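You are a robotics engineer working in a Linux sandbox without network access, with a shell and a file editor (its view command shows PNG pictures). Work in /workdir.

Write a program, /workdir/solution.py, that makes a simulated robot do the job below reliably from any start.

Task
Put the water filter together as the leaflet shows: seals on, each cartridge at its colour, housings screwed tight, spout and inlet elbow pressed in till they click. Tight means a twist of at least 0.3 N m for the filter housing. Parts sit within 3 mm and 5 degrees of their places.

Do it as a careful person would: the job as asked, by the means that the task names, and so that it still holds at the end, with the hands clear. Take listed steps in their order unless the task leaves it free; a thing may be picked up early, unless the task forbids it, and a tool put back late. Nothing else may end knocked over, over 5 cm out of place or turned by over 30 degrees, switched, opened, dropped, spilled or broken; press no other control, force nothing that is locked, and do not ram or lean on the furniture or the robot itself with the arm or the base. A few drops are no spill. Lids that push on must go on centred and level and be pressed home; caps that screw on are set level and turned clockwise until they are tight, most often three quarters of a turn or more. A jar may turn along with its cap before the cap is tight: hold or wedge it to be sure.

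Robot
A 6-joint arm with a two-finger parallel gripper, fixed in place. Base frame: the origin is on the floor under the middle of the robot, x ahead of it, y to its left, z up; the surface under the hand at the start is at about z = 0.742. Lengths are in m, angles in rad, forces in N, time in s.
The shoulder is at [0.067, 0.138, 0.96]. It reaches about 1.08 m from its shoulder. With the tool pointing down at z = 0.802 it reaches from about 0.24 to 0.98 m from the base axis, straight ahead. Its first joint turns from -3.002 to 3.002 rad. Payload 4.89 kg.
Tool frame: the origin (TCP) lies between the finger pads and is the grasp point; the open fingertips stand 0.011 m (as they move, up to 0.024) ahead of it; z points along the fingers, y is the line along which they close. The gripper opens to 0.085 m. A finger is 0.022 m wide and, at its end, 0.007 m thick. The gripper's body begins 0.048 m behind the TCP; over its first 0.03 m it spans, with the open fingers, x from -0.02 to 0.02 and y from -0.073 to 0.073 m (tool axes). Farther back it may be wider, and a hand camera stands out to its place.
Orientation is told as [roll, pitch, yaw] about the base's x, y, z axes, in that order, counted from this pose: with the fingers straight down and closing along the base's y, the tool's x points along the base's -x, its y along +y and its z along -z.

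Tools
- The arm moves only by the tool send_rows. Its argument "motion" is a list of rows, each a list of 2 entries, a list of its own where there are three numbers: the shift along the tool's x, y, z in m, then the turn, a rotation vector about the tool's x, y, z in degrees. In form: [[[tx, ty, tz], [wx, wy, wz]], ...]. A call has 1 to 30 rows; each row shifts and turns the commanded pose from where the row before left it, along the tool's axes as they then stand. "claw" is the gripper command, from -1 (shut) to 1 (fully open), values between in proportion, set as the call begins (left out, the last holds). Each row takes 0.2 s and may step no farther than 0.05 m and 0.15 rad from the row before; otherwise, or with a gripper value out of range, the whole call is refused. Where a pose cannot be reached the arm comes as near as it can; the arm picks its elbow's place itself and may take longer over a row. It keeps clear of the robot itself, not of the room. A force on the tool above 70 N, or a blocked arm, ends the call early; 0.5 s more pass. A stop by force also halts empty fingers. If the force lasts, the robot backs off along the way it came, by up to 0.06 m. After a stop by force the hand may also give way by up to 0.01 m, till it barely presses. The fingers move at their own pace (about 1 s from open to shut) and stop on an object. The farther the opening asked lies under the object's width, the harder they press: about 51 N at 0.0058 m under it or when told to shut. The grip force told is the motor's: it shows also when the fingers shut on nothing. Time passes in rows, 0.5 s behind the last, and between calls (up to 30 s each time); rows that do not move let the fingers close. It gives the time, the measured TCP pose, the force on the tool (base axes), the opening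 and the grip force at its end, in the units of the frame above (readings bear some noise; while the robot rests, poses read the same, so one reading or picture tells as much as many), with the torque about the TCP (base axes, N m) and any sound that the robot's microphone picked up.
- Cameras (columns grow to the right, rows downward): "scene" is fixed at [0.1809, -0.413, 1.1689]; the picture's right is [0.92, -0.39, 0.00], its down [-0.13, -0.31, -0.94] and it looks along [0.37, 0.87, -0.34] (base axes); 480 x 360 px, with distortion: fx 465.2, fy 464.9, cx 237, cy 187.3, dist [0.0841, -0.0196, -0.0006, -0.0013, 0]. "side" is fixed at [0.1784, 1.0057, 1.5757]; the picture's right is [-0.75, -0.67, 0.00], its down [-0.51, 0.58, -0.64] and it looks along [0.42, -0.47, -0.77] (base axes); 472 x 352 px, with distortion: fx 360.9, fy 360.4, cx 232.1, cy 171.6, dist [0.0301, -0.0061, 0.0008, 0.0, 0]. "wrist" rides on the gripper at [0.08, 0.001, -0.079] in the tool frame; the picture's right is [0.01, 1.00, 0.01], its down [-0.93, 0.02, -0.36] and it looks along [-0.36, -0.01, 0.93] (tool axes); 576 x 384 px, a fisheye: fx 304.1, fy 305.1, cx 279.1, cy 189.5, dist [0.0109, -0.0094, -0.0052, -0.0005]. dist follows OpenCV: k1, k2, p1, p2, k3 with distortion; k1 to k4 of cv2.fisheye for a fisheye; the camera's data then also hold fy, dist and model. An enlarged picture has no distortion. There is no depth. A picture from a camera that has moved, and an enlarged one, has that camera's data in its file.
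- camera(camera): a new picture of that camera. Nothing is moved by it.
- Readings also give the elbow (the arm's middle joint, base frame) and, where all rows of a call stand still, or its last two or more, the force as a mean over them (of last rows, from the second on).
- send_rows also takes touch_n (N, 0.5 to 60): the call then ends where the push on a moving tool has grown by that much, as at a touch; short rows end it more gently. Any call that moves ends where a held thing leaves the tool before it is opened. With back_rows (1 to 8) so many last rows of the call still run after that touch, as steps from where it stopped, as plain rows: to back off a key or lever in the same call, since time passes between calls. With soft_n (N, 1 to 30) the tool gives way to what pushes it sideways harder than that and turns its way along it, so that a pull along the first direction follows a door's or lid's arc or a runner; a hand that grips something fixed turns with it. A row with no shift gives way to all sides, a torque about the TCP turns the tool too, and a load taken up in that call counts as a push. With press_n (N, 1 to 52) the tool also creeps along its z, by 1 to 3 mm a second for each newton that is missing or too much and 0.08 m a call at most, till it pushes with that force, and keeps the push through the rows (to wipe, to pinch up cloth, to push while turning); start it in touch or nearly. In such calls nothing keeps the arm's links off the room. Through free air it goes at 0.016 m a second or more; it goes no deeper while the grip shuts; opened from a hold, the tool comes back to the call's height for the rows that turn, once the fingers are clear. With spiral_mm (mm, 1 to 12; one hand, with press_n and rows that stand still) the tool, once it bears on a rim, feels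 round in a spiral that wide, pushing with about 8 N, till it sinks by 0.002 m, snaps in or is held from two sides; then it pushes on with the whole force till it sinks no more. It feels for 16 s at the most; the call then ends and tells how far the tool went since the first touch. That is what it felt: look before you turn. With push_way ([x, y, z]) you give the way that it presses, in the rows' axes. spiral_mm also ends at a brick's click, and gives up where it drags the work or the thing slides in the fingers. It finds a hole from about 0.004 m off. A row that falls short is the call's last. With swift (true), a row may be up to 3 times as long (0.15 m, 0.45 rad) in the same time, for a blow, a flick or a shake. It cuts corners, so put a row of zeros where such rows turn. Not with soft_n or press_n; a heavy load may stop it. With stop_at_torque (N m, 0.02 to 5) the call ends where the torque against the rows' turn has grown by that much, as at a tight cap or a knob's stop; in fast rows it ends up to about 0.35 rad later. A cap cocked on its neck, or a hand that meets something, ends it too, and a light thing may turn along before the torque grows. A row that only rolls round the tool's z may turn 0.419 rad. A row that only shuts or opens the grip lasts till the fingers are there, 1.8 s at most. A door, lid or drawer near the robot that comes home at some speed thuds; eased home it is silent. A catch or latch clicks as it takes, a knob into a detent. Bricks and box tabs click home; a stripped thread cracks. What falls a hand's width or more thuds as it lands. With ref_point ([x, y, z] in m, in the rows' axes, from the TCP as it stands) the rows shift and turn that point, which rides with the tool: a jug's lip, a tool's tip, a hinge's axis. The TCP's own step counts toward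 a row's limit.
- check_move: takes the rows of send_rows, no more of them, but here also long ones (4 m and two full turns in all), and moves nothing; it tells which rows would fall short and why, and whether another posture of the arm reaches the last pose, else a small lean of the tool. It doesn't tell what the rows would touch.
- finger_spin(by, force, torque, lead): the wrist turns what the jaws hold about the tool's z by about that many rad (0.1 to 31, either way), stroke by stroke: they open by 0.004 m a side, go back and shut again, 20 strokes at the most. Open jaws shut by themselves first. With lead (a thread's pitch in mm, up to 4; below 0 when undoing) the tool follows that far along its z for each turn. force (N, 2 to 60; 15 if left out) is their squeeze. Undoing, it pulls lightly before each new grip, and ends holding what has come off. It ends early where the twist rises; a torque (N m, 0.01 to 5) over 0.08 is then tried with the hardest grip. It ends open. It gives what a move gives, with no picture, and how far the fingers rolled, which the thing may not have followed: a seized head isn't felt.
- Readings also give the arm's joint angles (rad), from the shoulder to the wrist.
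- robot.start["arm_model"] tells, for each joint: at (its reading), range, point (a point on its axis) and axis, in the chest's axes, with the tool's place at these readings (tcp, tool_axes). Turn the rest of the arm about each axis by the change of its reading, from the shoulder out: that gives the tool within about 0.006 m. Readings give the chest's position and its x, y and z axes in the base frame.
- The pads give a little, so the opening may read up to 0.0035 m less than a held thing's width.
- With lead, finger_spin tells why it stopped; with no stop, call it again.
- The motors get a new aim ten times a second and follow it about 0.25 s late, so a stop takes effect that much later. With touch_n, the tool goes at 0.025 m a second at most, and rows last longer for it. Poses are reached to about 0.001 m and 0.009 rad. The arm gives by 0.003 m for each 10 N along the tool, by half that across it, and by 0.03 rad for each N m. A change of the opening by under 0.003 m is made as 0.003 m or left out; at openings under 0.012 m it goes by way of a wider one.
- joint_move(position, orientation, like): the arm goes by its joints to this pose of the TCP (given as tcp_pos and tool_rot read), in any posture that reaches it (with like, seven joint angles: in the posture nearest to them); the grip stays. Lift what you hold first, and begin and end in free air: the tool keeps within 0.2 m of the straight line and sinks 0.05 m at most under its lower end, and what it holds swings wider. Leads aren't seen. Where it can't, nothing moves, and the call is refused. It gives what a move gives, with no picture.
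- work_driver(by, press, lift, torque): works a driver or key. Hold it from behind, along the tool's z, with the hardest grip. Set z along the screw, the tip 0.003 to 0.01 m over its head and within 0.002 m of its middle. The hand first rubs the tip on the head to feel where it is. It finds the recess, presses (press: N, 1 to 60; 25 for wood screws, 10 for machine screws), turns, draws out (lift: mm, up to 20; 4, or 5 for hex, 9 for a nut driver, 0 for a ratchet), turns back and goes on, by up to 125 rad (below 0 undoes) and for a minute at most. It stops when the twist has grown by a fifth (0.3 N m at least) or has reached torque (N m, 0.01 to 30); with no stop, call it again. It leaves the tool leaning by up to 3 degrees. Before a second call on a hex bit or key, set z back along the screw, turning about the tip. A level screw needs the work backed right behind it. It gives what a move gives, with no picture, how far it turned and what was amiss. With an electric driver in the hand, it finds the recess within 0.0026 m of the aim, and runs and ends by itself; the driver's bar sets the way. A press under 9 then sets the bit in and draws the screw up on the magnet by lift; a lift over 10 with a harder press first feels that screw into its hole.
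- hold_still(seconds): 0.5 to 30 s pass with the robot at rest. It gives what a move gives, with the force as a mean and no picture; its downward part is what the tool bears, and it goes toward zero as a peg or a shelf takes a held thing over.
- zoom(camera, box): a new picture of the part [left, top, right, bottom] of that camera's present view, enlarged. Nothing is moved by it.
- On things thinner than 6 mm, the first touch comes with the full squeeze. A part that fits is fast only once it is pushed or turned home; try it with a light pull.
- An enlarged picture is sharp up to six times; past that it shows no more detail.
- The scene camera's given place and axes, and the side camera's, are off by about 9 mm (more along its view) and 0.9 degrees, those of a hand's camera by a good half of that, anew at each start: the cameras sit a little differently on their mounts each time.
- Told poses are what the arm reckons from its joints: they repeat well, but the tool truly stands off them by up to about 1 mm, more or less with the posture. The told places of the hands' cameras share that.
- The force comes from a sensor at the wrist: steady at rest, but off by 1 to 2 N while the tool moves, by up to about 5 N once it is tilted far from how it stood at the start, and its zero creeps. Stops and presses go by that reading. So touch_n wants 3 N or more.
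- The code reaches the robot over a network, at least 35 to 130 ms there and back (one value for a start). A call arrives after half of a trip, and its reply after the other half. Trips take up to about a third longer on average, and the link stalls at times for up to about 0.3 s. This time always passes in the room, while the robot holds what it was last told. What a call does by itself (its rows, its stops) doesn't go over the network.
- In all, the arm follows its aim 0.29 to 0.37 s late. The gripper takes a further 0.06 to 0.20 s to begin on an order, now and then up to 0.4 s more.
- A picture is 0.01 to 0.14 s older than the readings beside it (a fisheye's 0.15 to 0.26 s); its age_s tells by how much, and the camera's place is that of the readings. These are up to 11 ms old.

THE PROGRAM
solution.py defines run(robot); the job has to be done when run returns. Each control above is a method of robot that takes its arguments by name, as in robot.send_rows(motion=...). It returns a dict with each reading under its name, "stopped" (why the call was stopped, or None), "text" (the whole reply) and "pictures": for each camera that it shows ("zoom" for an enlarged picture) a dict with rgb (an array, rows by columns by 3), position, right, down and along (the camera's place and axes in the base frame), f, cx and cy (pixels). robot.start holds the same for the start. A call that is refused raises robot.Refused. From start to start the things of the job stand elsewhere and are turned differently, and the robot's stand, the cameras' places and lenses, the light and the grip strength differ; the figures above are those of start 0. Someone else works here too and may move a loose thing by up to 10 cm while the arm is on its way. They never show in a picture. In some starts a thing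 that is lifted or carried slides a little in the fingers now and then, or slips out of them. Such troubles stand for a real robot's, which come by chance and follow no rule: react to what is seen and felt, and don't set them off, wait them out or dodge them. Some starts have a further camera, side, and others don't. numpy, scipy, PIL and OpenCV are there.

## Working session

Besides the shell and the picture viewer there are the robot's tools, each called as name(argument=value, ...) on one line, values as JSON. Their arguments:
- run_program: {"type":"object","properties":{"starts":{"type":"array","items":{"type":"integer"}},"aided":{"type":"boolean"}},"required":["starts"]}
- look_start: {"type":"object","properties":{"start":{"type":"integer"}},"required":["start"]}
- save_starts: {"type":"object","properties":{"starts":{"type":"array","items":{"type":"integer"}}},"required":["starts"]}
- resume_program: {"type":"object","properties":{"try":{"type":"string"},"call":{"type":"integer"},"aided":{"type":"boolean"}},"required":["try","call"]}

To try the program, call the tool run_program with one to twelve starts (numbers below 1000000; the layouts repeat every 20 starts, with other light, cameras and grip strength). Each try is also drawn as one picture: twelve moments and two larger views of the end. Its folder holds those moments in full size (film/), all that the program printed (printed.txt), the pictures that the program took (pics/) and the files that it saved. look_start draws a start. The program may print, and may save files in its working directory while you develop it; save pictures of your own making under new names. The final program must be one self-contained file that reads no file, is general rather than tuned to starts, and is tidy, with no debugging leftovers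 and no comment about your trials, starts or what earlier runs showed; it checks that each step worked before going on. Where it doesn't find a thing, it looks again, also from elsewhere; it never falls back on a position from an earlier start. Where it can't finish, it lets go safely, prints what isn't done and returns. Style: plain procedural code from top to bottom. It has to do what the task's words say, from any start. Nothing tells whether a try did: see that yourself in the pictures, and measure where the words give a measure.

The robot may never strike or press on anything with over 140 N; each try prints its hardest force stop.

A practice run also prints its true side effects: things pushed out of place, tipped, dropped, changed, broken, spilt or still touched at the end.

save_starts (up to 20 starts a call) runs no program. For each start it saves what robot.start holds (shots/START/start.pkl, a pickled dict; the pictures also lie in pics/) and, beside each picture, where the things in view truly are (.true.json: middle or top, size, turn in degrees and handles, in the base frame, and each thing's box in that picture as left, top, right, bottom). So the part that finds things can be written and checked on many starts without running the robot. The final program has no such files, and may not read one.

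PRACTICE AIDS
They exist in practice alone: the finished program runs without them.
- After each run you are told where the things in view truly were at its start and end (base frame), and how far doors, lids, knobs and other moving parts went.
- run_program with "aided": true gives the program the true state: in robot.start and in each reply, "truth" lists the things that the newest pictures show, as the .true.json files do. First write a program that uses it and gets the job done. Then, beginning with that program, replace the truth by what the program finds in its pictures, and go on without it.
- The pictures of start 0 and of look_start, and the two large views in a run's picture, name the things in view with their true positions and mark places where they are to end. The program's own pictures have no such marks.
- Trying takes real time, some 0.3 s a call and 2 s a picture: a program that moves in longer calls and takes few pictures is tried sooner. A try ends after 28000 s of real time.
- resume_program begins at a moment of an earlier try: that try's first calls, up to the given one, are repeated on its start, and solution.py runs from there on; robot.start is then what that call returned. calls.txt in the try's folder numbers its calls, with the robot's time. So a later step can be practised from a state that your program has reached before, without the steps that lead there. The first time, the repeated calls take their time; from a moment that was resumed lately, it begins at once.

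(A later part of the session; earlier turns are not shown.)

```bash
cd /workdir && cat src/60_steps.py
```

```text
# ---------------------------------------------------------------- taking and setting down

def touch(job, goal, force=5.0, step=0.002):
    """Moves towards a pose until the tool meets something, and tells whether it did."""
    return bool(slide(job, goal, step, touch_n=force)["stopped"])


def press(job, force, rows=8, **options):
    """Pushes straight down."""
    follow(job, [job.tool] * rows, press_n=force, push_way=(job.tool[:3, :3].T @ -UP).tolist(), **options)


def grip(job, width, soft=False):
    """Shuts the fingers on something of this width; what is soft is squeezed only a little."""
    with suppress(RuntimeError):            # a jolt as the part settles between the pads does no harm
        set_fingers(job, soft * 0.77 * width)
    if abs(job.reading["opening"] - width) > 0.004:
        raise RuntimeError("the fingers did not get a proper hold")


def held_pose(job):
    """Where the thing in the hand is, provided that it still is in the hand."""
    job.load.pose = job.tool @ inv(job.grasp)
    if job.reading["opening"] < 0.5 * job.hold.width:
        raise RuntimeError(f"the {name_of(job.load)} has slipped out")
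    return job.load.pose


def take(job, thing, grasp):
    """Picks a part up, after a last look that it is still there."""
    tool = thing.pose @ grasp.pose
    job.tried.append(tool)
    travel(job, tool @ shift(z=-0.05), grasp.opening)
    settle(job, tool @ shift(z=-0.05))
    pause(job)
    view = close_view(job, middle_of(job, thing), SIGHT[thing.kind])
    if fit(job, thing, [view], (1.5, 1.5, 1, 0.02, 0.02, 0.03), reach=2).support < 0.4:
        raise RuntimeError(f"the {name_of(thing)} is not where it was")
    job.hold = grasp
    if touch(job, tool @ shift(z=-0.008), 6, 0.005):
        raise RuntimeError("the hand met something on its way")
    settle(job, tool @ shift(z=-0.008))
    if touch(job, tool @ shift(z=0.002 * (thing.kind == "seal")), 3.5, 0.001):
        slide(job, job.tool @ shift(z=-0.0005))
    if (inv(tool) @ job.tool)[2, 3] < -0.004:
        raise RuntimeError("the fingers stopped short of their hold")
    grip(job, grasp.width, soft=thing.kind == "seal")
    job.load, job.grasp, thing.seat = thing, grasp.pose @ shift(z=(inv(tool) @ job.tool)[2, 3]), None
    slide(job, above(job.tool, 0.005))
    if touch(job, above(job.tool, 0.035), 15, 0.005):
        raise RuntimeError(f"the {name_of(thing)} is caught")
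    held_pose(job)


def let_go(job):
    """Opens the fingers and draws the hand back along them."""
    set_fingers(job, job.hold.opening)
    job.load = job.hold = None
    slide(job, job.tool @ shift(z=-0.05), 0.01)


def ring_middle(job):
    """Where the middle of the seal in the hand lies, in its own axes (mm), while the grip bends it out of round."""
    pause(job)
    view = close_view(job, held_pose(job)[:3, 3], 0.8 * SIGHT["seal"])
    ways, radii = spokes(UP, 48), np.arange(14, 38, 0.5)
    places = project(job, view, on_part(job, held_pose(job), radii[:, None, None] * ways + UP))
    red = ndimage.gaussian_filter1d(sampled(tints(view.rgb)[..., 0] > 0.55, places), 5, axis=0, mode="constant")
    if (red.max(0) > 0.4).mean() < 0.2:
        job.load = None
        raise RuntimeError("the seal has slipped out")
    x, y, _ = ways.T
    terms, bulge, shape = np.c_[x, y, x * x - y * y, 2 * x * y], radii[red.argmax(0)] - 25.5, np.zeros(4)
    for tolerance in (8, 4, 2, 1):
        weighted = terms.T * (red.max(0) > 0.4) / (1 + ((bulge - terms @ shape) / tolerance) ** 2)
        shape = np.linalg.solve(weighted @ terms + np.eye(4), weighted @ bulge)
    return shape[:2]


def base_has_moved(job):
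    """Compares the base with what the camera shows of it from here, and measures it again where they disagree."""
    seen = fit(job, job.base, [wide_view(job)], (3, 3, 0.3, 0, 0, 0.02))
    if seen.shown < 60 or seen.support > 0.45 and norm(seen.pose - job.base.pose, axis=0) @ [0.15, 0, 0, 1] < 0.004:
        return False
    locate_base(job)
    return True


def count_as_seated(job, thing, seat):
    """From now on the part goes with the base, turned about its axis as it is."""
    thing.seat = seat @ turn("z", heading((inv(job.base.pose @ seat) @ thing.pose)[:3, 0]))
    thing.pose = job.base.pose @ thing.seat


def wrench(reading):
    return np.array([reading["ft_force"], reading["wrist_torque"]])


def feel_for_seat(job, goal):
    """Lowers the thing in the hand until it has entered its seat.

    It may have slid along the pads. Where it bears on a rim, the hand goes on to the likeliest offset
    that is left, going also by the side on which it bears, which the torque at the wrist tells.
    """
    kind, tool = job.load.kind, goal @ job.grasp
    rim, entered = ((level[kind] - RELEASE[kind]) * job.mm for level in (ENTRY, ENTERED))
    catch, lead = {"cartridge": (2.3, 0), "housing": (3.5, 0.06)}.get(kind, (1.2, -0.12))
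    along, across = np.mgrid[-14:14.1:0.5, -4:4.1:0.5]
    offsets = apply(turn("z", heading(tool[:3, 1])), np.dstack([across, along, 0 * along])) * MM
    odds, offset = 1 / (1 + (along / 3) ** 2) / (1 + (across / 1.3) ** 2) ** 2, np.zeros(3)
    for _ in range(20):
        settle(job, shift(*offset) @ above(tool, (job.tool - tool)[2, 3]))
        free, force = wrench(pause(job)), np.zeros(3)
        touch(job, shift(*offset) @ tool, 3.5, 0.0012)
        while (job.tool - tool)[2, 3] > entered and force[2] < (7 if kind == "housing" else 12):
            force, torque = wrench(slide(job, above(job.tool, -0.001), rest=3)) - free
        if (job.tool - tool)[2, 3] < entered + 0.002:
            return
        line = job.tool[:3, 3] + np.cross(force, torque) / (force @ force) - above(goal, rim)[:3, 3]
        side = np.clip((line - force * line[2] / force[2]) / MM, -12, 12)
        odds *= np.where(norm(offsets - offset, axis=2) < catch * MM, 0.01, np.exp(lead * unit(offsets - offset) @ side))
        offset = offsets.reshape(-1, 3)[ndimage.gaussian_filter(odds, catch).argmax()]
        tool = above(tool, max((job.tool - tool)[2, 3] - rim, 0))
        slide(job, above(job.tool, 0.009))
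    raise RuntimeError(f"the {name_of(job.load)} does not find its seat")


def set_on_base(job, seat, goal):
    """Carries the thing in the hand over its seat, lowers it until it is in or on, and lets go."""
    thing, on_base = job.load, inv(job.base.pose) @ goal
    entry = (ENTRY[thing.kind] - RELEASE[thing.kind]) * job.mm
    job.tried.append(goal @ job.grasp)
    travel(job, above(goal, entry + 0.02) @ job.grasp)
    pause(job)
    if base_has_moved(job):
        goal = job.base.pose @ on_base
        travel(job, above(goal, entry + 0.02) @ job.grasp)
    if thing.kind == "seal":
        job.grasp = shift(*(-job.mm * ring_middle(job))) @ job.grasp
        settle(job, above(goal, entry + 0.005) @ job.grasp)
        touch(job, goal @ job.grasp, 3.5)
    else:
        feel_for_seat(job, goal)
    held_pose(job)
    count_as_seated(job, thing, seat)
    let_go(job)


def set_on_table(job, goal):
    thing = job.load
    travel(job, above(goal, 0.03) @ job.grasp)
    held_pose(job)
    touch(job, above(goal, -0.005) @ job.grasp, 3.5)
    thing.pose = held_pose(job)
    let_go(job)


def drag_out(job, thing):
    """Draws a part that the fingers cannot get round towards the open table, with the fingertips astride its top."""
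    tree, points = obstacles(job, thing), on_part(job, thing.pose, SKINS[thing.kind])
    way = max(spokes(UP, 24), key=lambda way: np.sort(tree.query(points[::3] + 0.01 * way)[0])[:len(points) // 12].mean())
    crest = points[points[:, 2] > points[:, 2].max() - 0.003]
    top = crest[np.argmax(crest @ way)] if thing.kind == "seal" else crest.mean(0)
    opening = {"cartridge": 0.014, "housing": 0.022}.get(thing.kind, 0.0)
    hand = hand_balls(job, opening)
    tools = [shift(*top) @ turn("z", heading(way)) @ turn("y", lean * DEG) @ turn("z", side * DEG) @ FINGERS_DOWN
             @ shift(z=-fingertip(opening)) for lean in (0, 15, 30) for side in (90, -90, 0, 180)]
    for tool in tools:
        if min(line_clearance(job, tree, shift(*end) @ tool, tool, hand, 0.006) for end in (0.04 * UP, 0.045 * way)) > 0.001:
            travel(job, above(tool, 0.04), opening)
            settle(job, above(tool, 0.015))
            touch(job, above(tool, -0.006), 5, 0.001)
            press(job, 7)
            touch(job, shift(*(0.045 * way)) @ job.tool, 25, 0.0015)
            slide(job, above(job.tool, 0.04), 0.005)
            return
    raise RuntimeError(f"the hand cannot get at the {name_of(thing)}")


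def put_aside(job, thing, seat=None):
    cost, grasp, goal = move_aside(job, thing, seat)
    if cost == np.inf:
        drag_out(job, thing)
    else:
        take(job, thing, grasp)
        set_on_table(job, goal)
    locate(job, thing)


def lying_on(job, thing):
    """The loose fittings that rest on a thing."""
    under = on_part(job, thing.pose, SKINS[thing.kind])
    return [other for other in others(job, thing) if other.kind in PORT_X and other.seat is None
            and cKDTree(on_part(job, other.pose, SKINS[other.kind])).query(under + 0.008 * UP)[0].min() < 0.003]


def at_seat(job, thing, seat):
    off = inv(job.base.pose @ seat) @ thing.pose
    return norm(off[:2, 3]) < 0.005 and off[2, 3] < ENTERED[thing.kind] * job.mm and tilt_of(off) < 0.45


def bring(job, thing, seat):
    """Gets a part from wherever it is onto its seat; by way of an open place if it lies awkwardly."""
    locate(job, thing)
    if at_seat(job, thing, seat):
        count_as_seated(job, thing, seat)
        return
    check_neighbours(job, thing)
    for other in lying_on(job, thing):
        locate(job, other)
        put_aside(job, other)
        locate(job, thing)
    cost, grasp, goal = move_to_seat(job, thing, seat)
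    failures = sum(norm(tool[:3, 3] - middle_of(job, thing)) < 0.08 for tool in job.tried)
    for bearable in (6 if failures < 2 else 0, 20, 20):
        if cost > bearable:
            put_aside(job, thing, seat)
            cost, grasp, goal = move_to_seat(job, thing, seat)
    if cost == np.inf:
        raise RuntimeError(f"the hand has no room to set the {name_of(thing)} on the base")
    take(job, thing, grasp)
    set_on_base(job, seat, goal)


# ---------------------------------------------------------------- making the parts fast

TIGHT = 0.6         # N m: twice the twist that is asked for


def hand_over(job, thing, height, opening, angles=range(0, 360, 15)):
    """The pose from straight above with the most room, the fingertips at a height (mm) on a part's axis."""
    tree, hand = obstacles(job, thing), hand_balls(job, opening)
    tools = [above(thing.pose, height * job.mm + fingertip(opening)) @ turn("z", angle * DEG) @ FINGERS_DOWN
             for angle in angles]
    gaps = [min(line_clearance(job, tree, above(tool, 0.03), tool, hand, steps=1), 0.008) for tool in tools]
    options = [(gap - 0.0003 * abs(joints_for(job.arm, tool)[5] - job.joints[5]), tool)
               for gap, tool in zip(gaps, tools) if gap > -0.001]
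    if not options:
        raise RuntimeError(f"the hand has no room over the {name_of(thing)}")
    return max(options, key=lambda option: option[0])[1]


def push_home(job, thing, top, force):
    """Presses on a part with the shut fingertips; tells how far it then stands proud."""
    tool = hand_over(job, thing, top, 0.0)
    travel(job, above(tool, 0.035), 0.0)
    settle(job, above(tool, 0.018))
    if not touch(job, above(tool, -0.005), 4):
        raise RuntimeError(f"the {name_of(thing)} is not on its seat")
    press(job, force, 12)
    press(job, 4)
    proud = job.tool[2, 3] - tool[2, 3]
    slide(job, above(tool, 0.035), 0.01)
    return proud


def ease_down(job, seal, side):
    """Strokes the side of a seal that has caught on the neck's rim outwards and down, with the shut fingertips."""
    beside = seal.pose @ turn("z", side) @ shift(22.5 * job.mm + 0.013)
    tool, outwards = hand_over(job, posed(seal, beside), 4, 0.0, (0, 180)), shift(*(0.005 * beside[:3, 0]))
    travel(job, inv(outwards) @ above(tool, 0.04), 0.0)
    settle(job, inv(outwards) @ above(tool, 0.024))
    touch(job, inv(outwards) @ tool, 4)
    press(job, 6, 4)
    slide(job, outwards @ job.tool, 0.001)
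    touch(job, above(tool, -0.002), 12)
    slide(job, above(tool, 0.04), 0.01)


def seat_seal(job, seal):
    """Pushes the seal down round its neck, and sees that it lies flat there."""
    opening = 46 * job.mm + 0.0035
    cocked = [turn("z", angle * DEG) @ shift(z=8 * job.mm) @ turn("y", 0.3) for angle in range(0, 360, 45)]
    for _ in range(3):
        for angles in ((0, 180), (90, 270)):
            tool = hand_over(job, seal, 4, opening, angles)
            travel(job, above(tool, 0.04), opening)
            settle(job, above(tool, 0.024))
            touch(job, above(tool, -0.002), 8, 0.003)
            slide(job, above(tool, 0.04), 0.01)
        views = look_at(job, seal.pose[:3, 3], 0.09, 3)
        home = fit(job, job.base, views).pose @ seal.seat
        seen = max((fit(job, posed(seal, home @ way), views) for way in [np.eye(4)] + cocked),
                   key=lambda guess: guess.support - 0.15 * tilt_of(guess.pose))
        off = inv(home) @ seen.pose
        if seen.support < 0.6 or norm(off[:2, 3]) > 0.008:
            break
        if norm(off[:3, 3]) < 0.0028 and tilt_of(off) < 4 * DEG:
            return
        ease_down(job, seal, heading(-off[:3, 2]))
    raise RuntimeError("the seal does not lie flat round its neck")


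def seat_cartridge(job, cartridge):
    if not any(push_home(job, cartridge, 96, 52) < bearable for bearable in (0.0012, 0.0025)):
        raise RuntimeError(f"the {name_of(cartridge)} does not go home")


def screw_stroke(job):
    """Turns the wrist clockwise as far as it goes, or until the housing is tight; gives the twist that was reached.

    The hand presses down meanwhile, so that the base cannot turn along. Where the twist rises, it goes step by step.
    """
    twists, careful = [0.0], 0
    press(job, 10, 4)
    while twists[-1] < TIGHT and job.joints[5] < 2.75 and sum(np.array(twists) > 0.3) < 25:
        if twists[-1] > 0.15 or careful > 0:
            step = 0.03 if twists[-1] > 0.3 else 0.08
            twists.append(follow(job, [job.tool @ turn("z", step)] * 3, press_n=11)["wrist_torque"][2])
            careful -= 1
        elif follow(job, [job.tool @ turn("z", angle) for angle in np.arange(0.2, 2.96 - job.joints[5], 0.2)],
                    press_n=10, stop_at_torque=0.13)["stopped"]:
            press(job, 11)
            careful = 12
    return max(twists)


def screw_tight(job, housing):
    """Takes a housing from above and screws it down, stroke by stroke."""
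    width = 53.5 * job.mm
    job.hold = SimpleNamespace(width=width, opening=width + 0.014)
    tool = housing.pose @ shift(z=93 * job.mm + fingertip(width)) @ FINGERS_DOWN
    tool = next(pose @ turn("z", -2.9 - joints[5]) for pose in (tool, tool @ turn("z", 1))
                if (joints := joints_for(job.arm, pose)) is not None)
    travel(job, above(tool, 0.045), job.hold.opening)
    settle(job, above(tool, 0.03))
    if touch(job, tool, 6, 0.004):
        raise RuntimeError("the fingers do not go over the housing")
    for _ in range(6):
        settle(job, tool)
        grip(job, width)
        reached = screw_stroke(job)
        press(job, 1, 4)
        set_fingers(job, job.hold.opening)
        if reached >= TIGHT or job.joints[5] < 2.75:
            break
        tool = above(tool, np.clip(job.tool[2, 3] - tool[2, 3], -0.003, 0))
        follow(job, [tool @ turn("z", angle) for angle in np.linspace(job.joints[5] + 2.9, 0, 17)])
    slide(job, above(job.tool, 0.045), 0.01)
    job.hold = None
    locate_base(job)
    if reached < 0.4 or push_home(job, housing, 104.5, 5) > 0.0025:
        raise RuntimeError("the housing is not screwed down")


def measure_turn(job, fitting, seat):
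    """Looks how a fitting stands in its port; tells by what angle it points amiss."""
    views = look_at(job, on_part(job, job.base.pose, (0.85 * PORT_X[fitting.kind], -15, 40)), 0.11, 2)
    base = fit(job, job.base, views, (3, 3, 0.3, 0, 0, 0.02))
    if base.support > ENOUGH["base"]:
        believe(job, job.base, base)
    guesses = [fit(job, posed(fitting, fitting.pose @ turn("z", angle * DEG)), views, (0.7, 0.7, 2, 0.03, 0.03, 0.2),
                   fitting.pose) for angle in range(-180, 180, 6)]
    believe(job, fitting, max(guesses, key=lambda guess: guess.support - 0.12 * min(norm(guess.pose - fitting.pose), 1)))
    if fitting.support < 0.5:
        raise RuntimeError(f"the {name_of(fitting)} does not stand in its port")
    count_as_seated(job, fitting, seat)
    return heading((inv(seat) @ fitting.seat)[:3, 0])


def click_in(job, fitting, seat):
    """Turns a fitting in its port until it points as the leaflet shows, and presses it in until it clicks.

    The elbow is pressed on its top. The spout, whose top lies off its axis, is pushed in the grip;
    the pads set its bend more truly than the camera can measure it.
    """
    for _ in range(8):
        amiss = measure_turn(job, fitting, seat) / DEG
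        if job.clicked and abs(amiss) < (4 if fitting.kind == "elbow" else 9):
            return
        if fitting.kind == "elbow" and abs(amiss) < 2:
            push_home(job, fitting, 50, 52)
            continue
        plan = turning_plan(job, obstacles(job, fitting), fitting, seat)
        if not plan:
            raise RuntimeError(f"the hand has no room to turn the {name_of(fitting)}")
        _, job.hold, rest = plan[min(plan, key=lambda angle: abs(angle - amiss))]
        tool = above(fitting.pose @ job.hold.pose, 0.001)
        travel(job, tool @ shift(z=-0.05), job.hold.opening)
        settle(job, tool @ shift(z=-0.04))
        if touch(job, tool, 5, 0.004):
            raise RuntimeError(f"the fingers do not go over the {name_of(fitting)}")
        settle(job, tool)
        grip(job, job.hold.width)
        goal = fitting.pose @ turn("z", (rest - amiss) * DEG)
        follow(job, [fitting.pose @ turn("z", angle * DEG) @ inv(fitting.pose) @ job.tool
                     for angle in np.linspace(0, rest - amiss, int(abs(rest - amiss) / 3.5) + 2)])
        fitting.pose = goal
        count_as_seated(job, fitting, seat)
        if fitting.kind == "spout" and abs(amiss) < 7:
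            for force in (20, 35, 52):
                if not job.clicked:
                    press(job, force, 10)
            press(job, 1)
        let_go(job)
    raise RuntimeError(f"the {name_of(fitting)} has not clicked in the right way round")
```

```bash
cd /workdir && for d in runs/042_*; do echo $d $(stat -c %y $d/film.png | cut -c1-19) first $(ls -tr --time-style=full-iso -l $d/pics | sed -n 2p | awk '{print $6,$7}' | cut -c1-19); done; cat src/*.py > solution.py; python -c "import ast;ast.parse(open('solution.py').read())"; python dev/smoke.py 2>&1 | tail -3; python dev/smoke.py names; grep -n "truth\|open(\|pickle\|imwrite\|print(" solution.py; awk 'length>130' solution.py | wc -l
```

```text
runs/042_start281 1970-01-01 00:00:00 first 1970-01-01 00:00:00
runs/042_start283 1970-01-01 00:00:00 first 1970-01-01 00:00:00
runs/042_start286 1970-01-01 00:00:00 first 1970-01-01 00:00:00
runs/042_start289 1970-01-01 00:00:00 first 1970-01-01 00:00:00
runs/042_start293 1970-01-01 00:00:00 first 1970-01-01 00:00:00
runs/042_start295 1970-01-01 00:00:00 first 1970-01-01 00:00:00
runs/042_start296 1970-01-01 00:00:00 first 1970-01-01 00:00:00
runs/042_start297 1970-01-01 00:00:00 first 1970-01-01 00:00:00
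runs/042_start298 1970-01-01 00:00:00 first 1970-01-01 00:00:00
runs/042_start299 1970-01-01 00:00:00 first 1970-01-01 00:00:00
    fake=Fake(); job=begin(_Robot(fake)); vars(job).update(pickle.load(open(sorted(glob.glob(R_+'/state_*install.pkl'))[0],'rb'))); fake.T=job.tool; job.lens=wide_view(job)
                           ^^^^^^
NameError: name '_Robot' is not defined
2000:            print(f"Mishap with the {name_of(thing)}: {mishap}")
2022:        print("The water filter is assembled.")
2024:        print(f"Stopped: {trouble}. Not done: {', '.join(step[0] for step in steps)}.")
2
```

```bash
cd /workdir && cat src/30_camera.py src/32_room.py src/34_fit.py | cut -c1-160
```

```text
# ---------------------------------------------------------------- pictures

def camera_pose(picture):
    pose = np.eye(4)
    pose[:3] = np.c_[picture["right"], picture["down"], picture["along"], picture["position"]]
    return pose


def eye_of(job, view):
    """The camera's true pose for a view: the told one, corrected for how it sits on its bracket."""
    return view.told @ job.bracket


def pixels(view, points):
    """Where points, given in the camera's axes, lie in the picture."""
    if view.fisheye is None:
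        return points[..., :2] / np.maximum(points[..., 2:], 0.01) * view.focal + view.centre
    radius = np.hypot(points[..., 0], points[..., 1]) + 1e-9
    angle = np.arctan2(radius, points[..., 2])
    stretch = np.polyval([*view.fisheye[::-1], 1], np.minimum(angle, 1.3) ** 2)
    return points[..., :2] * (angle * stretch / radius)[..., None] * view.focal + view.centre


def project(job, view, points):
    return pixels(view, apply(inv(eye_of(job, view)), points))


def tints(rgb):
    """Redness, blueness and brightness, as logarithms."""
    r, g, b = np.moveaxis(np.log(rgb + 6), -1, 0)
    return np.stack([r - g, b - g, (r + g + b) / 3], -1)


def table_shading(tint, usual, spread):
    """The tint of the bare table all over a picture, with its shadows and sheen, which change over spread pixels."""
    small = cv2.resize(tint, None, fx=0.125, fy=0.125, interpolation=cv2.INTER_AREA)
    rough = cv2.resize(tint ** 2, small.shape[1::-1], interpolation=cv2.INTER_AREA) - small ** 2
    possible = (norm((small - usual) / [0.3, 0.25, 0.9], axis=2) < 1) & ((small - usual) @ [1, 0, 0.3] < 0.21)
    plain = possible / (1 + rough.sum(2) / 0.03 ** 2) ** 2
    shading = np.full_like(small, usual)
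    for tolerance, blur in ((0.15, 6), (0.1, 4), (0.06, 2), (0.04, 1), (0.03, 1)):
        weight = plain / (1 + (((small - shading) / [1, 1, 2.5]) ** 2).sum(2) / tolerance ** 2) ** 2
        sums = cv2.GaussianBlur(np.dstack([(small - shading) * weight[..., None], weight]), (0, 0), blur * spread / 8)
        shading += sums[..., :3] / (sums[..., 3:] + 0.02)
    return cv2.resize(shading, tint.shape[1::-1])


def view_from(job, picture):
    """A picture of the hand's camera, its tints counted from the table's, which cancels exposure and shade."""
    rgb = cv2.GaussianBlur(picture["rgb"].astype(np.float32), (0, 0), 0.8)
    tint = tints(rgb)
    if job.table_tint is None:              # the blue-green table is the least red of all large things
        lit = tint[tint[..., 2] > np.median(tint[..., 2]) - 0.5]
        job.table_tint = np.median(lit[lit[:, 0] < np.percentile(lit[:, 0], 40)], 0)
    shading = table_shading(tint, job.table_tint, 0.08 * picture["f"])
    typical = np.median(shading[::8, ::8], (0, 1))
    sheen = np.clip((shading[..., 2:] - typical[2]) / 0.1, 0, 1) * (shading - typical)
    return SimpleNamespace(
        rgb=rgb, off_table=np.float16(tint - shading), tint=tint - shading + sheen, odds=None,
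        grain=0.8 + 1.5 * np.median(np.abs(rgb[::4, 2:] - rgb[::4, :-2])),
        told=camera_pose(picture), tool=job.tool, opening=job.reading["opening"],
        held=[posed(job.load, job.tool @ inv(job.grasp))] if job.load else [],
        centre=np.array([picture["cx"], picture["cy"]]), focal=np.array([picture["f"], picture.get("fy", picture["f"])]),
        fisheye=picture["dist"] if picture.get("model") == "fisheye" else None)


def unhidden(job, view, things=(), margin=2.0):
    """Mask of the picture that is covered neither by the fingers nor by these things."""
    mask = np.zeros(view.rgb.shape[:2], np.uint8)
    cv2.circle(mask, (mask.shape[1] // 2, mask.shape[0] // 2), int(0.93 * view.focal[0]), 1, -1)
    hand = hand_balls(job, view.opening)
    local = apply(inv(eye_of(job, view)) @ view.tool, hand[:, :3])
    radii = hand[:, 3:] + margin * MM
    rims = pixels(view, local[:, None] + radii[:, None] * unit(lattice((-1, -1, -1), (1, 1, 1), 1)))
    shapes = list(rims[local[:, 2] > 1.5 * radii[:, 0]])
    for thing in things:
        for c in SHAPES[thing.kind]:
            rims = np.vstack([end + (r + margin) * spokes(c.axis, 16) for end, r in zip(c.ends, c.radii)])
            shapes.append(project(job, view, on_part(job, thing.pose, rims)))
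        if thing.kind in BOXES:
            shapes.append(project(job, view, on_part(job, thing.pose, lattice(*BOXES[thing.kind], 60))))
    for shape in shapes:
        cv2.fillConvexPoly(mask, cv2.convexHull(shape.astype(np.int32)), 0)
    return mask


def sampled(image, places):
    """An image's values at these places; zero outside it."""
    flat = places.reshape(-1, 2).astype(np.float32)
    rows = np.resize(flat, (len(flat) // 1024 + 1, 1024, 2))
    values = cv2.remap(np.asarray(image, np.float32), rows, None, cv2.INTER_LINEAR)
    return values.reshape(rows.size // 2, -1)[:len(flat)].reshape(places.shape[:-1] + image.shape[2:])


def wide_view(job):
    return view_from(job, job.robot.camera(camera="wrist")["pictures"]["wrist"])


def close_view(job, point, radius):
    """An enlarged picture of what lies within radius of a point."""
    local = apply(inv(job.tool @ job.camera), point)
    size = np.array(job.lens.rgb.shape[1::-1])
    half = np.clip(job.lens.focal[0] * np.arctan2(radius, norm(local)), 40, size[1] / 2 - 2)
    middle = np.clip(pixels(job.lens, local), half + 1, size - half - 1)
    box = np.r_[middle - half, middle + half].tolist()
    return view_from(job, job.robot.zoom(camera="wrist", box=box)["pictures"]["zoom"])


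def go_and_look(job, point, earlier, distance=0.3, spin=False):
    """Takes the camera to where it sees a point from another side than in the earlier views.

    The hand stays higher than any part stands. With spin it is also turned otherwise than it was then.
    """
    tree, hand = obstacles(job), hand_balls(job, job.reading["opening"], job.load, job.grasp)
    sides = [unit(view.told[:3, 3] - point) for view in earlier]
    lowest_eye = job.table + (0.29 if job.load is None else 0.36)
    options = []
    for slant, bearing in [(0, 0)] + [(s, b) for s in (18, 34) for b in range(0, 360, 30)]:
        sight = turn("z", bearing * DEG) @ turn("y", slant * DEG) @ turn("z", -bearing * DEG)
        eye = shift(*point) @ sight @ shift(z=max(distance, (lowest_eye - point[2]) / sight[2, 2]))
        novelty = min([norm(sight[:3, 2] - side) for side in sides] + [0.75])
        blocked = tree.query(point + np.arange(0.07, 0.2, 0.01)[:, None] * sight[:3, 2])[0].min() < 0.015
        for yaw, aside in np.array([(y, a) for y in range(0, 360, 30) for a in (0, 28, -28)]) * DEG:
            pose = (eye @ turn("z", yaw) @ turn("x", aside) @ turn("y", 12 * DEG) @ FINGERS_DOWN
                    @ shift(*-job.camera[:3, 3]))
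            joints = joints_for(job.arm, pose)
            if joints is not None and pose[2, 2] < -0.68:
                turned = min([norm(pose[:3, 0] - view.tool[:3, 0]) for view in earlier] + [1.3])
                effort = np.abs(joints - job.joints) @ [2, 2, 1, 1, 1, 1] + 2 * abs(aside)
                options.append((novelty + spin * 0.5 * turned - 0.5 * blocked - 0.07 * effort, pose))
    options.sort(key=lambda option: -option[0])
    for pose in islice((pose for _, pose in options if clearance(job, tree, pose, hand, floor=-0.15) > 0.019), 8):
        if route := free_route(job, pose):
            follow(job, route)
            pause(job)
            return
    raise RuntimeError("there is no place to look from")


# ---------------------------------------------------------------- the table and the room

CELL = 0.004
GROUND = np.stack(np.meshgrid(np.arange(-0.5, 1.4, CELL), np.arange(-1.4, 1.4, CELL)), -1)


def from_above(job, views, images, height):
    """The images laid onto the level plane at this height: one layer for each, NaN where it sees nothing."""
    plane = np.dstack([GROUND, np.full(GROUND.shape[:2], job.table + height)])
    layers = np.full((len(views), *GROUND.shape[:2]), np.nan, np.float32)
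    for layer, view, image in zip(layers, views, images):
        steep = norm(GROUND - view.told[:2, 3], axis=2) < 1.5 * (view.told[2, 3] - job.table)
        places = project(job, view, plane[steep])
        seen = sampled(unhidden(job, view, margin=5), places) > 0.99
        layer[steep] = np.where(seen, sampled(image, places), np.nan)
    return layers


def average(layers):
    return np.nansum(layers, 0) / np.maximum(np.isfinite(layers).sum(0), 1)


def is_table(job, view):
    return (norm(view.off_table / [0.08, 0.08, 0.3], axis=2) < 1) & (tints(view.rgb)[..., 0] < job.table_tint[0] + 0.13)


def blobs(mask, least=1):
    """The connected patches of a mask, the largest first."""
    _, labels, stats, _ = cv2.connectedComponentsWithStats(mask.astype(np.uint8))
    return [labels == i + 1 for i in np.argsort(-stats[1:, 4]) if stats[i + 1, 4] >= least]


def within(sides, points, margin=0.0):
    return np.all([points[..., :2] @ side[:2] < side[2] - margin for side in sides], 0)


def over_table(job, view, hem):
    """Mask of the picture that has the table top behind it, and neither the room nor the leaflet above the height hem."""
    cells = GROUND[::2, ::2][within(job.table_edges, GROUND[::2, ::2], 0.008)]
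    cells = np.c_[cells, np.full(len(cells), job.table)]
    cells = cells[cKDTree(job.leaflet).query(cells + hem * UP, distance_upper_bound=0.009)[0] > 0.009]
    square = np.array([[-1, -1, 0], [1, -1, 0], [1, 1, 0], [-1, 1, 0]]) * CELL
    mask = np.zeros(view.rgb.shape[:2], np.uint8)
    for tile in project(job, view, cells[:, None] + square).astype(np.int32):
        cv2.fillConvexPoly(mask, tile, 1)
    return mask


def map_walls(job, views):
    """Bounds the hand's room by the robot's foot and the table seen so far: walls may stand just beyond it."""
    bare = average(from_above(job, views, [is_table(job, view) for view in views], 0)) > 0.5
    top = np.any(blobs(ndimage.binary_opening(bare, iterations=5), 1200) + [bare & False], 0)
    foot = job.arm.shoulder[:2] + 0.35 * spokes([0, 0, 1], 12)[:, :2]
    job.walls = ConvexHull(np.vstack([GROUND[top], foot])).equations * [1, 1, -1]
    job.table_edges = ConvexHull(GROUND[top]).equations * [1, 1, -1] if top.any() else job.walls


def map_leaflet(job, views):
    """Points on the leaflet: the large pale board that leans back from its front edge."""
    paper = average(from_above(job, views, [painted(job, view, "white", "grey", "black") for view in views], 0)) > 0.6
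    paper &= within(job.table_edges, GROUND)
    paper &= (abs((GROUND - job.base.pose[:2, 3]) @ job.base.pose[:2, :2]) > [0.2, 0.075]).any(2)
    disc = cv2.getStructuringElement(cv2.MORPH_ELLIPSE, (19, 19))
    paper = cv2.morphologyEx(ndimage.binary_fill_holes(paper).astype(np.uint8), cv2.MORPH_OPEN, disc)
    for patch in blobs(paper, 1200)[:1]:
        cells = GROUND[patch]
        frames = [turn("z", heading(cells.mean(0)) + angle * DEG) for angle in range(-70, 71)]
        spans = [cells @ frame[:2, :2] for frame in frames]
        depths = np.arange(0, 1.8, 0.001)
        rises = ndimage.gaussian_filter1d([1.0 * np.histogram(span[:, 0], depths)[0] for span in spans], 4, order=1)
        best, front = rises.max(1).argmax(), depths[rises.max(0).argmax()] - 0.001
        left, right = np.percentile(spans[best][spans[best][:, 0] < front + 0.06, 1], (0, 100))
        wedge = lattice((front, left, 0), (front + 0.2, right, 0.28), 0.01)
        job.leaflet = apply(above(frames[best], job.table), wedge[wedge[:, 2] < 1.45 * (wedge[:, 0] - front) + 0.012])


def map_rack(job, views):
    """Points on the seals' rack: a wooden strip with two rails along its middle."""
    wood = average(from_above(job, views, [painted(job, view, "wood", "red") for view in views], 0.01)) > 0.5
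    wood &= within(job.table_edges, GROUND, 0.02)
    for holder in others(job):
        if holder.kind == "holder":
            wood &= (abs((GROUND - holder.pose[:2, 3]) @ holder.pose[:2, :2]) > 52 * job.mm).any(2)
    for patch in blobs(ndimage.binary_opening(wood, iterations=2), 400)[:1]:
        centre, size, angle = cv2.minAreaRect(GROUND[patch].astype(np.float32))
        pose = shift(*centre, job.table) @ turn("z", (angle + 90 * (size[1] > size[0])) * DEG)
        half_length = max(size) / 2 / job.mm
        job.rack = on_part(job, pose, np.vstack([lattice((-half_length, -36, 8), (half_length, 36, 8), 3.5),
                                                 lattice((-half_length, -14, 15), (half_length, 14, 15), 3.5)]))


def station(job, pan, radius):
    return shift(*job.arm.shoulder[:2], job.table + 0.34) @ turn("z", pan) @ shift(radius) @ FINGERS_DOWN


def first_look(job):
    """The first picture sets the table's tint, so it is taken over the middle of the work."""
    way = job.middle - job.arm.shoulder[:2]
    travel(job, station(job, heading(way), np.clip(norm(way), 0.42, 0.55)))
    pause(job)
    job.lens = wide_view(job)


def tour(job, reach):
    """Wide views from above the table, as far as reach from the middle of the work."""
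    stations = [station(job, pan * DEG, radius) for radius, step in ((0.31, 36), (0.44, 27), (0.75, 18))
                for pan in range(-108, 109, step)]
    stations = [pose for pose in stations if norm(pose[:2, 3] - job.middle) < reach]
    slide(job, above(job.tool, np.clip(job.table + 0.3 - job.tool[2, 3], 0, 0.06)))
    for view in job.overview:               # the earlier views now serve only to tell where the table is
        view.odds = view.sought = view.tint = None
    views = [wide_view(job)]
    hand = hand_balls(job, FULL_OPENING)
    while True:
        map_walls(job, job.overview + views)
        tree = obstacles(job)
        safe = [pose for pose in stations if clearance(job, tree, pose, hand) > 0.019]
        if not safe:
            return views
        nearest = min(safe, key=lambda pose: norm(pose[:3, 3] - job.tool[:3, 3]))
        stations = [pose for pose in stations if pose is not nearest]
        if route := free_route(job, nearest):
            follow(job, route)
            pause(job)
            views.append(wide_view(job))


# ---------------------------------------------------------------- measuring a part by its edges

def ring_edge(centre, axis, radius, brighter=0):
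    """Rows of point, direction and the way to the edge's brighter side (zero where that is unknown)."""
    out = spokes(axis, int(2.5 * radius) + 6)
    return np.c_[centre + radius * out, np.cross(axis, out), brighter * out]


def line_edge(start, end, brighter=(0, 0, 0)):
    count = int(norm(np.subtract(end, start)) / 2.5) + 1
    points = np.linspace(start, end, 2 * count + 1)[1::2]
    return np.c_[points, np.tile([*unit(np.subtract(end, start)), *brighter], (count, 1))]


def chrome_edges(c, eye, up):
    """Chrome mirrors the table at its true outline; what shows is the band that mirrors the room."""
    out = spokes(c.axis, 90)
    normals = unit(out * c.length + c.axis * (c.radii[0] - c.radii[1]))
    sight = unit(eye - np.mean(c.ends, 0) - np.mean(c.radii) * out)
    facing = (sight * normals).sum(1)
    band = (facing > 0) & ((2 * facing[:, None] * normals - sight) @ up > 0)
    edges = [line_edge(c.ends[0] + c.radii[0] * way, c.ends[1] + c.radii[1] * way) for way in out[band != np.roll(band, 1)]]
    for end in c.rims:
        ways = out[band][::int(24 / c.radii[end])]
        edges.append(np.c_[c.ends[end] + c.radii[end] * ways, np.cross(c.axis, ways), 0 * ways])
    return edges


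def outline(kind, eye, up):
    """The edges that a part shows to an eye, all in the part's own axes."""
    edges, cones, brighter = [np.zeros((0, 9))], SHAPES[kind], int(kind == "base")
    if kind == "spout":
        edges, cones = sum((chrome_edges(c, eye, up) for c in cones), edges), []
    elif kind == "base":
        cones = cones[-2:]
        for x in NECK_X:
            corners = LABEL + [x, 0, 0]
            edges += [line_edge(a, b, unit(np.cross(b - a, UP))) for a, b in zip(corners, np.roll(corners, -1, 0))]
            edges.append(ring_edge((x, 0, NECK_HEIGHT), UP, 19.64, brighter))
    elif kind in BOXES:
        low, high = np.array(BOXES[kind], float)
        corners = lattice(low, high, 999)
        edges += [line_edge(a, b) for a in corners for b in corners if (a != b).sum() == 1 and (a <= b).all()
                  and ((a == b) & ((eye - a) * (2 * a - low - high) > 0)).any()]
    for c in cones:
        sight = eye - c.ends[0]
        aside = sight - c.axis * (sight @ c.axis)
        cosine = (c.radii[0] + (c.radii[1] - c.radii[0]) * (sight @ c.axis) / c.length) / norm(aside)
        for sine in np.sqrt(1 - cosine ** 2) * np.array([1, -1]) if abs(cosine) < 1 else ():
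            out = cosine * unit(aside) + sine * np.cross(c.axis, unit(aside))
            edges.append(line_edge(c.ends[0] + c.radii[0] * out, c.ends[1] + c.radii[1] * out, brighter * out))
        edges += [ring_edge(c.ends[end], c.axis, radius, brighter)
                  for end in c.rims for radius in (c.radii[end], c.bore) if radius]
    edges = np.vstack(edges)
    blue_on_blue = (edges[:, 2] == PORT_HEIGHT) & (((eye - edges[:, :3]) * edges[:, 6:]).sum(1) > 0)
    return edges[~blue_on_blue & ~hidden_by(kind, edges[:, :3], eye, 0.08)]


def hidden_by(kind, points, eye, depth):
    """For which points the line of sight runs through a shape, more than depth (mm) under its surface."""
    rays = points[:, None] + unit(eye - points[:, None]) * np.geomspace(0.8, 100, 26)[:, None]
    return inside(kind, rays, -depth).any(1)


def seen_outline(job, thing, view):
    """A thing's outline in a view, less what the base or a holder hides, and the eye, in the thing's axes."""
    eye = apply(inv(thing.pose), eye_of(job, view)[:3, 3]) / job.mm
    edges = outline(thing.kind, eye, thing.pose[2, :3])
    for other in others(job, thing):
        if other.kind in BOXES:
            points = on_part(job, inv(other.pose) @ thing.pose, np.vstack([edges[:, :3], eye])) / job.mm
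            near = np.flatnonzero(inside(other.kind, points[:-1], 12))
            edges = np.delete(edges, near[hidden_by(other.kind, points[near], points[-1], 1.0)], 0)
    return edges, eye


def match_edges(job, thing, view, mask, width, reach):
    """Pairs points of a part's outline with the picture's edges within width (mm) of them.

    First the outline as a whole is shifted, by up to reach (mm), to where it meets the most edges.
    """
    edges, eye = seen_outline(job, thing, view)
    place, ahead, bright = (project(job, view, on_part(job, thing.pose, edges[:, :3] + 0.1 * way))
                            for way in (0, edges[:, 3:6], edges[:, 6:]))
    shown = sampled(mask, place) > 0.99
    if shown.sum() < 12:
        return None
    place, tangent, bright = place[shown], unit(ahead - place)[shown], (bright - place)[shown]
    normal = tangent @ [[0, 1], [-1, 0]]
    side = np.sign((bright * normal).sum(1))[:, None]
    per_mm = view.focal[0] / np.median(norm(edges[shown, :3] - eye, axis=1))
    width, reach = max(width * per_mm, 2.5), reach * per_mm
    half = int(width + 1.5 * reach) + 2
    across = place[:, None] + np.arange(-half - 1, half + 2)[:, None] * normal[:, None]
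    profile = sum(sampled(view.rgb, across + step * tangent[:, None]) for step in (-2, 0, 2)) / 3
    slope = (profile[:, 2:] - profile[:, :-2]) / 2
    strength = np.where(side != 0, np.maximum(slope.mean(2) * side, 0), np.sqrt((slope ** 2).mean(2)))
    usable = sampled(mask, across) > 0.99
    strength *= (usable[:, 2:] & usable[:, :-2]) / view.grain
    rows = np.arange(len(place))
    shifts = lattice((-reach, -reach), (reach, reach), width / 3)
    expected = half + np.rint(shifts @ normal.T).astype(int)
    votes = ndimage.gaussian_filter1d(np.sqrt(strength), width / 3, axis=1)[rows, expected].sum(1)
    off = (np.arange(2 * half + 1) - expected[votes.argmax(), :, None]) / width
    peaks = (strength == ndimage.maximum_filter1d(strength, 3, axis=1)) & (abs(off) <= 1) & (strength > 1)
    best = (peaks * np.sqrt(strength) * np.exp(-off ** 2))[:, 1:-1].argmax(1) + 1
    left, peak, right = (strength[rows, best + step] for step in (-1, 0, 1))
    offset = best - half + 0.5 * (left - right) / np.minimum(left - 2 * peak + right, -1e-6)
    found = peaks[rows, best]
    return SimpleNamespace(view=view, points=edges[shown][found, :3], normal=normal[found], per_mm=per_mm,
                           seen=(place + offset[:, None] * normal)[found], shown=len(place))


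def fit(job, thing, views, freedom=None, axes=None, reach=3.0, calibrate=False):
    """The thing in the nearby pose that best meets the edges in the views; its support is the share of edges met.

    freedom tells how far it may well shift along (mm) and turn about (rad) the given axes.
    To calibrate is to find the kit's size and the camera's seat as well.
    """
    if freedom is None:
        freedom = (30, 30, 30 if calibrate else 0.3, 0, 0, 0.3) if thing.kind in BOXES else (20, 20, 20, 0.5, 0.5, 0.5)
    if axes is None:
        axes = shift(*middle_of(job, thing))
    masks = [showing(job, view, thing) for view in views]
    scales = np.r_[np.array(freedom[:3]) * MM, freedom[3:], [0.04] + [5 * MM] * 3 + [0.02] * 3][:13 if calibrate else 6]
    state = np.zeros(len(scales))
    if calibrate:
        state[6:] = np.r_[job.mm / MM - 1, job.bracket[:3, 3], rotation_vector(job.bracket)] / scales[6:]

    def moved(state):
        change = state * scales
        if calibrate:
            job.mm, job.bracket = MM * (1 + change[6]), shift(*change[7:10]) @ twist(change[10:])
        return axes @ shift(*change[:3]) @ twist(change[3:6]) @ inv(axes) @ thing.pose

    def misses(state):
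        trial = moved(state)
        return np.concatenate([((project(job, m.view, on_part(job, trial, m.points)) - m.seen) * m.normal).sum(1)
                               / m.per_mm for m in matches])

    result = copy(thing)
    result.support = result.shown = 0
    for width, shifting in ((3, reach), (2, reach / 2), (1.5, 0), (1, 0), (0.7, 0)):
        matches = [match_edges(job, result, view, mask, width, shifting) for view, mask in zip(views, masks)]
        matches = [match for match in matches if match]
        if not matches:
            return result
        miss = misses(state)
        slopes = np.array([misses(state + 1e-4 * step) - miss for step in np.eye(len(state))]).T / 1e-4
        step = np.zeros(len(state))
        for tolerance in np.geomspace(width + shifting, width / 3, 10):
            weighted = slopes.T * 0.3 / (1 + ((miss + slopes @ step) / tolerance) ** 2)
            step = -np.linalg.solve(weighted @ slopes + np.eye(len(state)), weighted @ miss + state)
        state += step
        result.pose = moved(state)
    near = np.concatenate([np.full(len(match.points), max(0.6, 1 / match.per_mm)) for match in matches])
    result.shown = sum(match.shown for match in matches)
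    result.support = (np.abs(misses(state)) < near).sum() / max(result.shown, 50)
    if thing.kind == "spout":
        result.support *= min(bend_in_sight(job, result, views, masks) / 0.85, 1)
    return result


def bend_in_sight(job, spout, views, masks):
    """How much of a spout's bend lies where the views show chrome; what is steep mirrors the table, and does not count."""
    bend = beads(TUBE[1:], 4.4)
    points = on_part(job, spout.pose, bend.points[abs(bend.ways @ spout.pose[2, :3]) < 0.75])
    places = [project(job, view, points) for view in views]
    chrome = [sampled(painted(job, view, "chrome"), place)[sampled(mask, place) > 0.99]
              for view, mask, place in zip(views, masks, places)]
    usual = 0.2 if spout.pose[2, 2] > 0.9 else 0.55         # upright, it mirrors less of the room
    return np.minimum(np.concatenate(chrome + [[1]]) / usual, 1).mean()


def showing(job, view, thing):
    """Mask of where neither the fingers nor other parts can hide a thing."""
    eye = view.told[:3, 3]
    depth = np.inf if thing.kind in BOXES else norm(middle_of(job, thing) - eye) - 0.025
    covers = others(job, thing)
    if thing.kind == "base":
        covers = [other for other in covers if other.seat is None]
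        covers += [posed(part, thing.pose @ part.seat) for part in job.things if part.seat is not None]
    covers = [other for other in covers if other.kind not in (*BOXES, "seal")]
    covers += [other for other in view.held if other.tag is not thing.tag]
    return unhidden(job, view, [other for other in covers if norm(middle_of(job, other) - eye) < depth])
```

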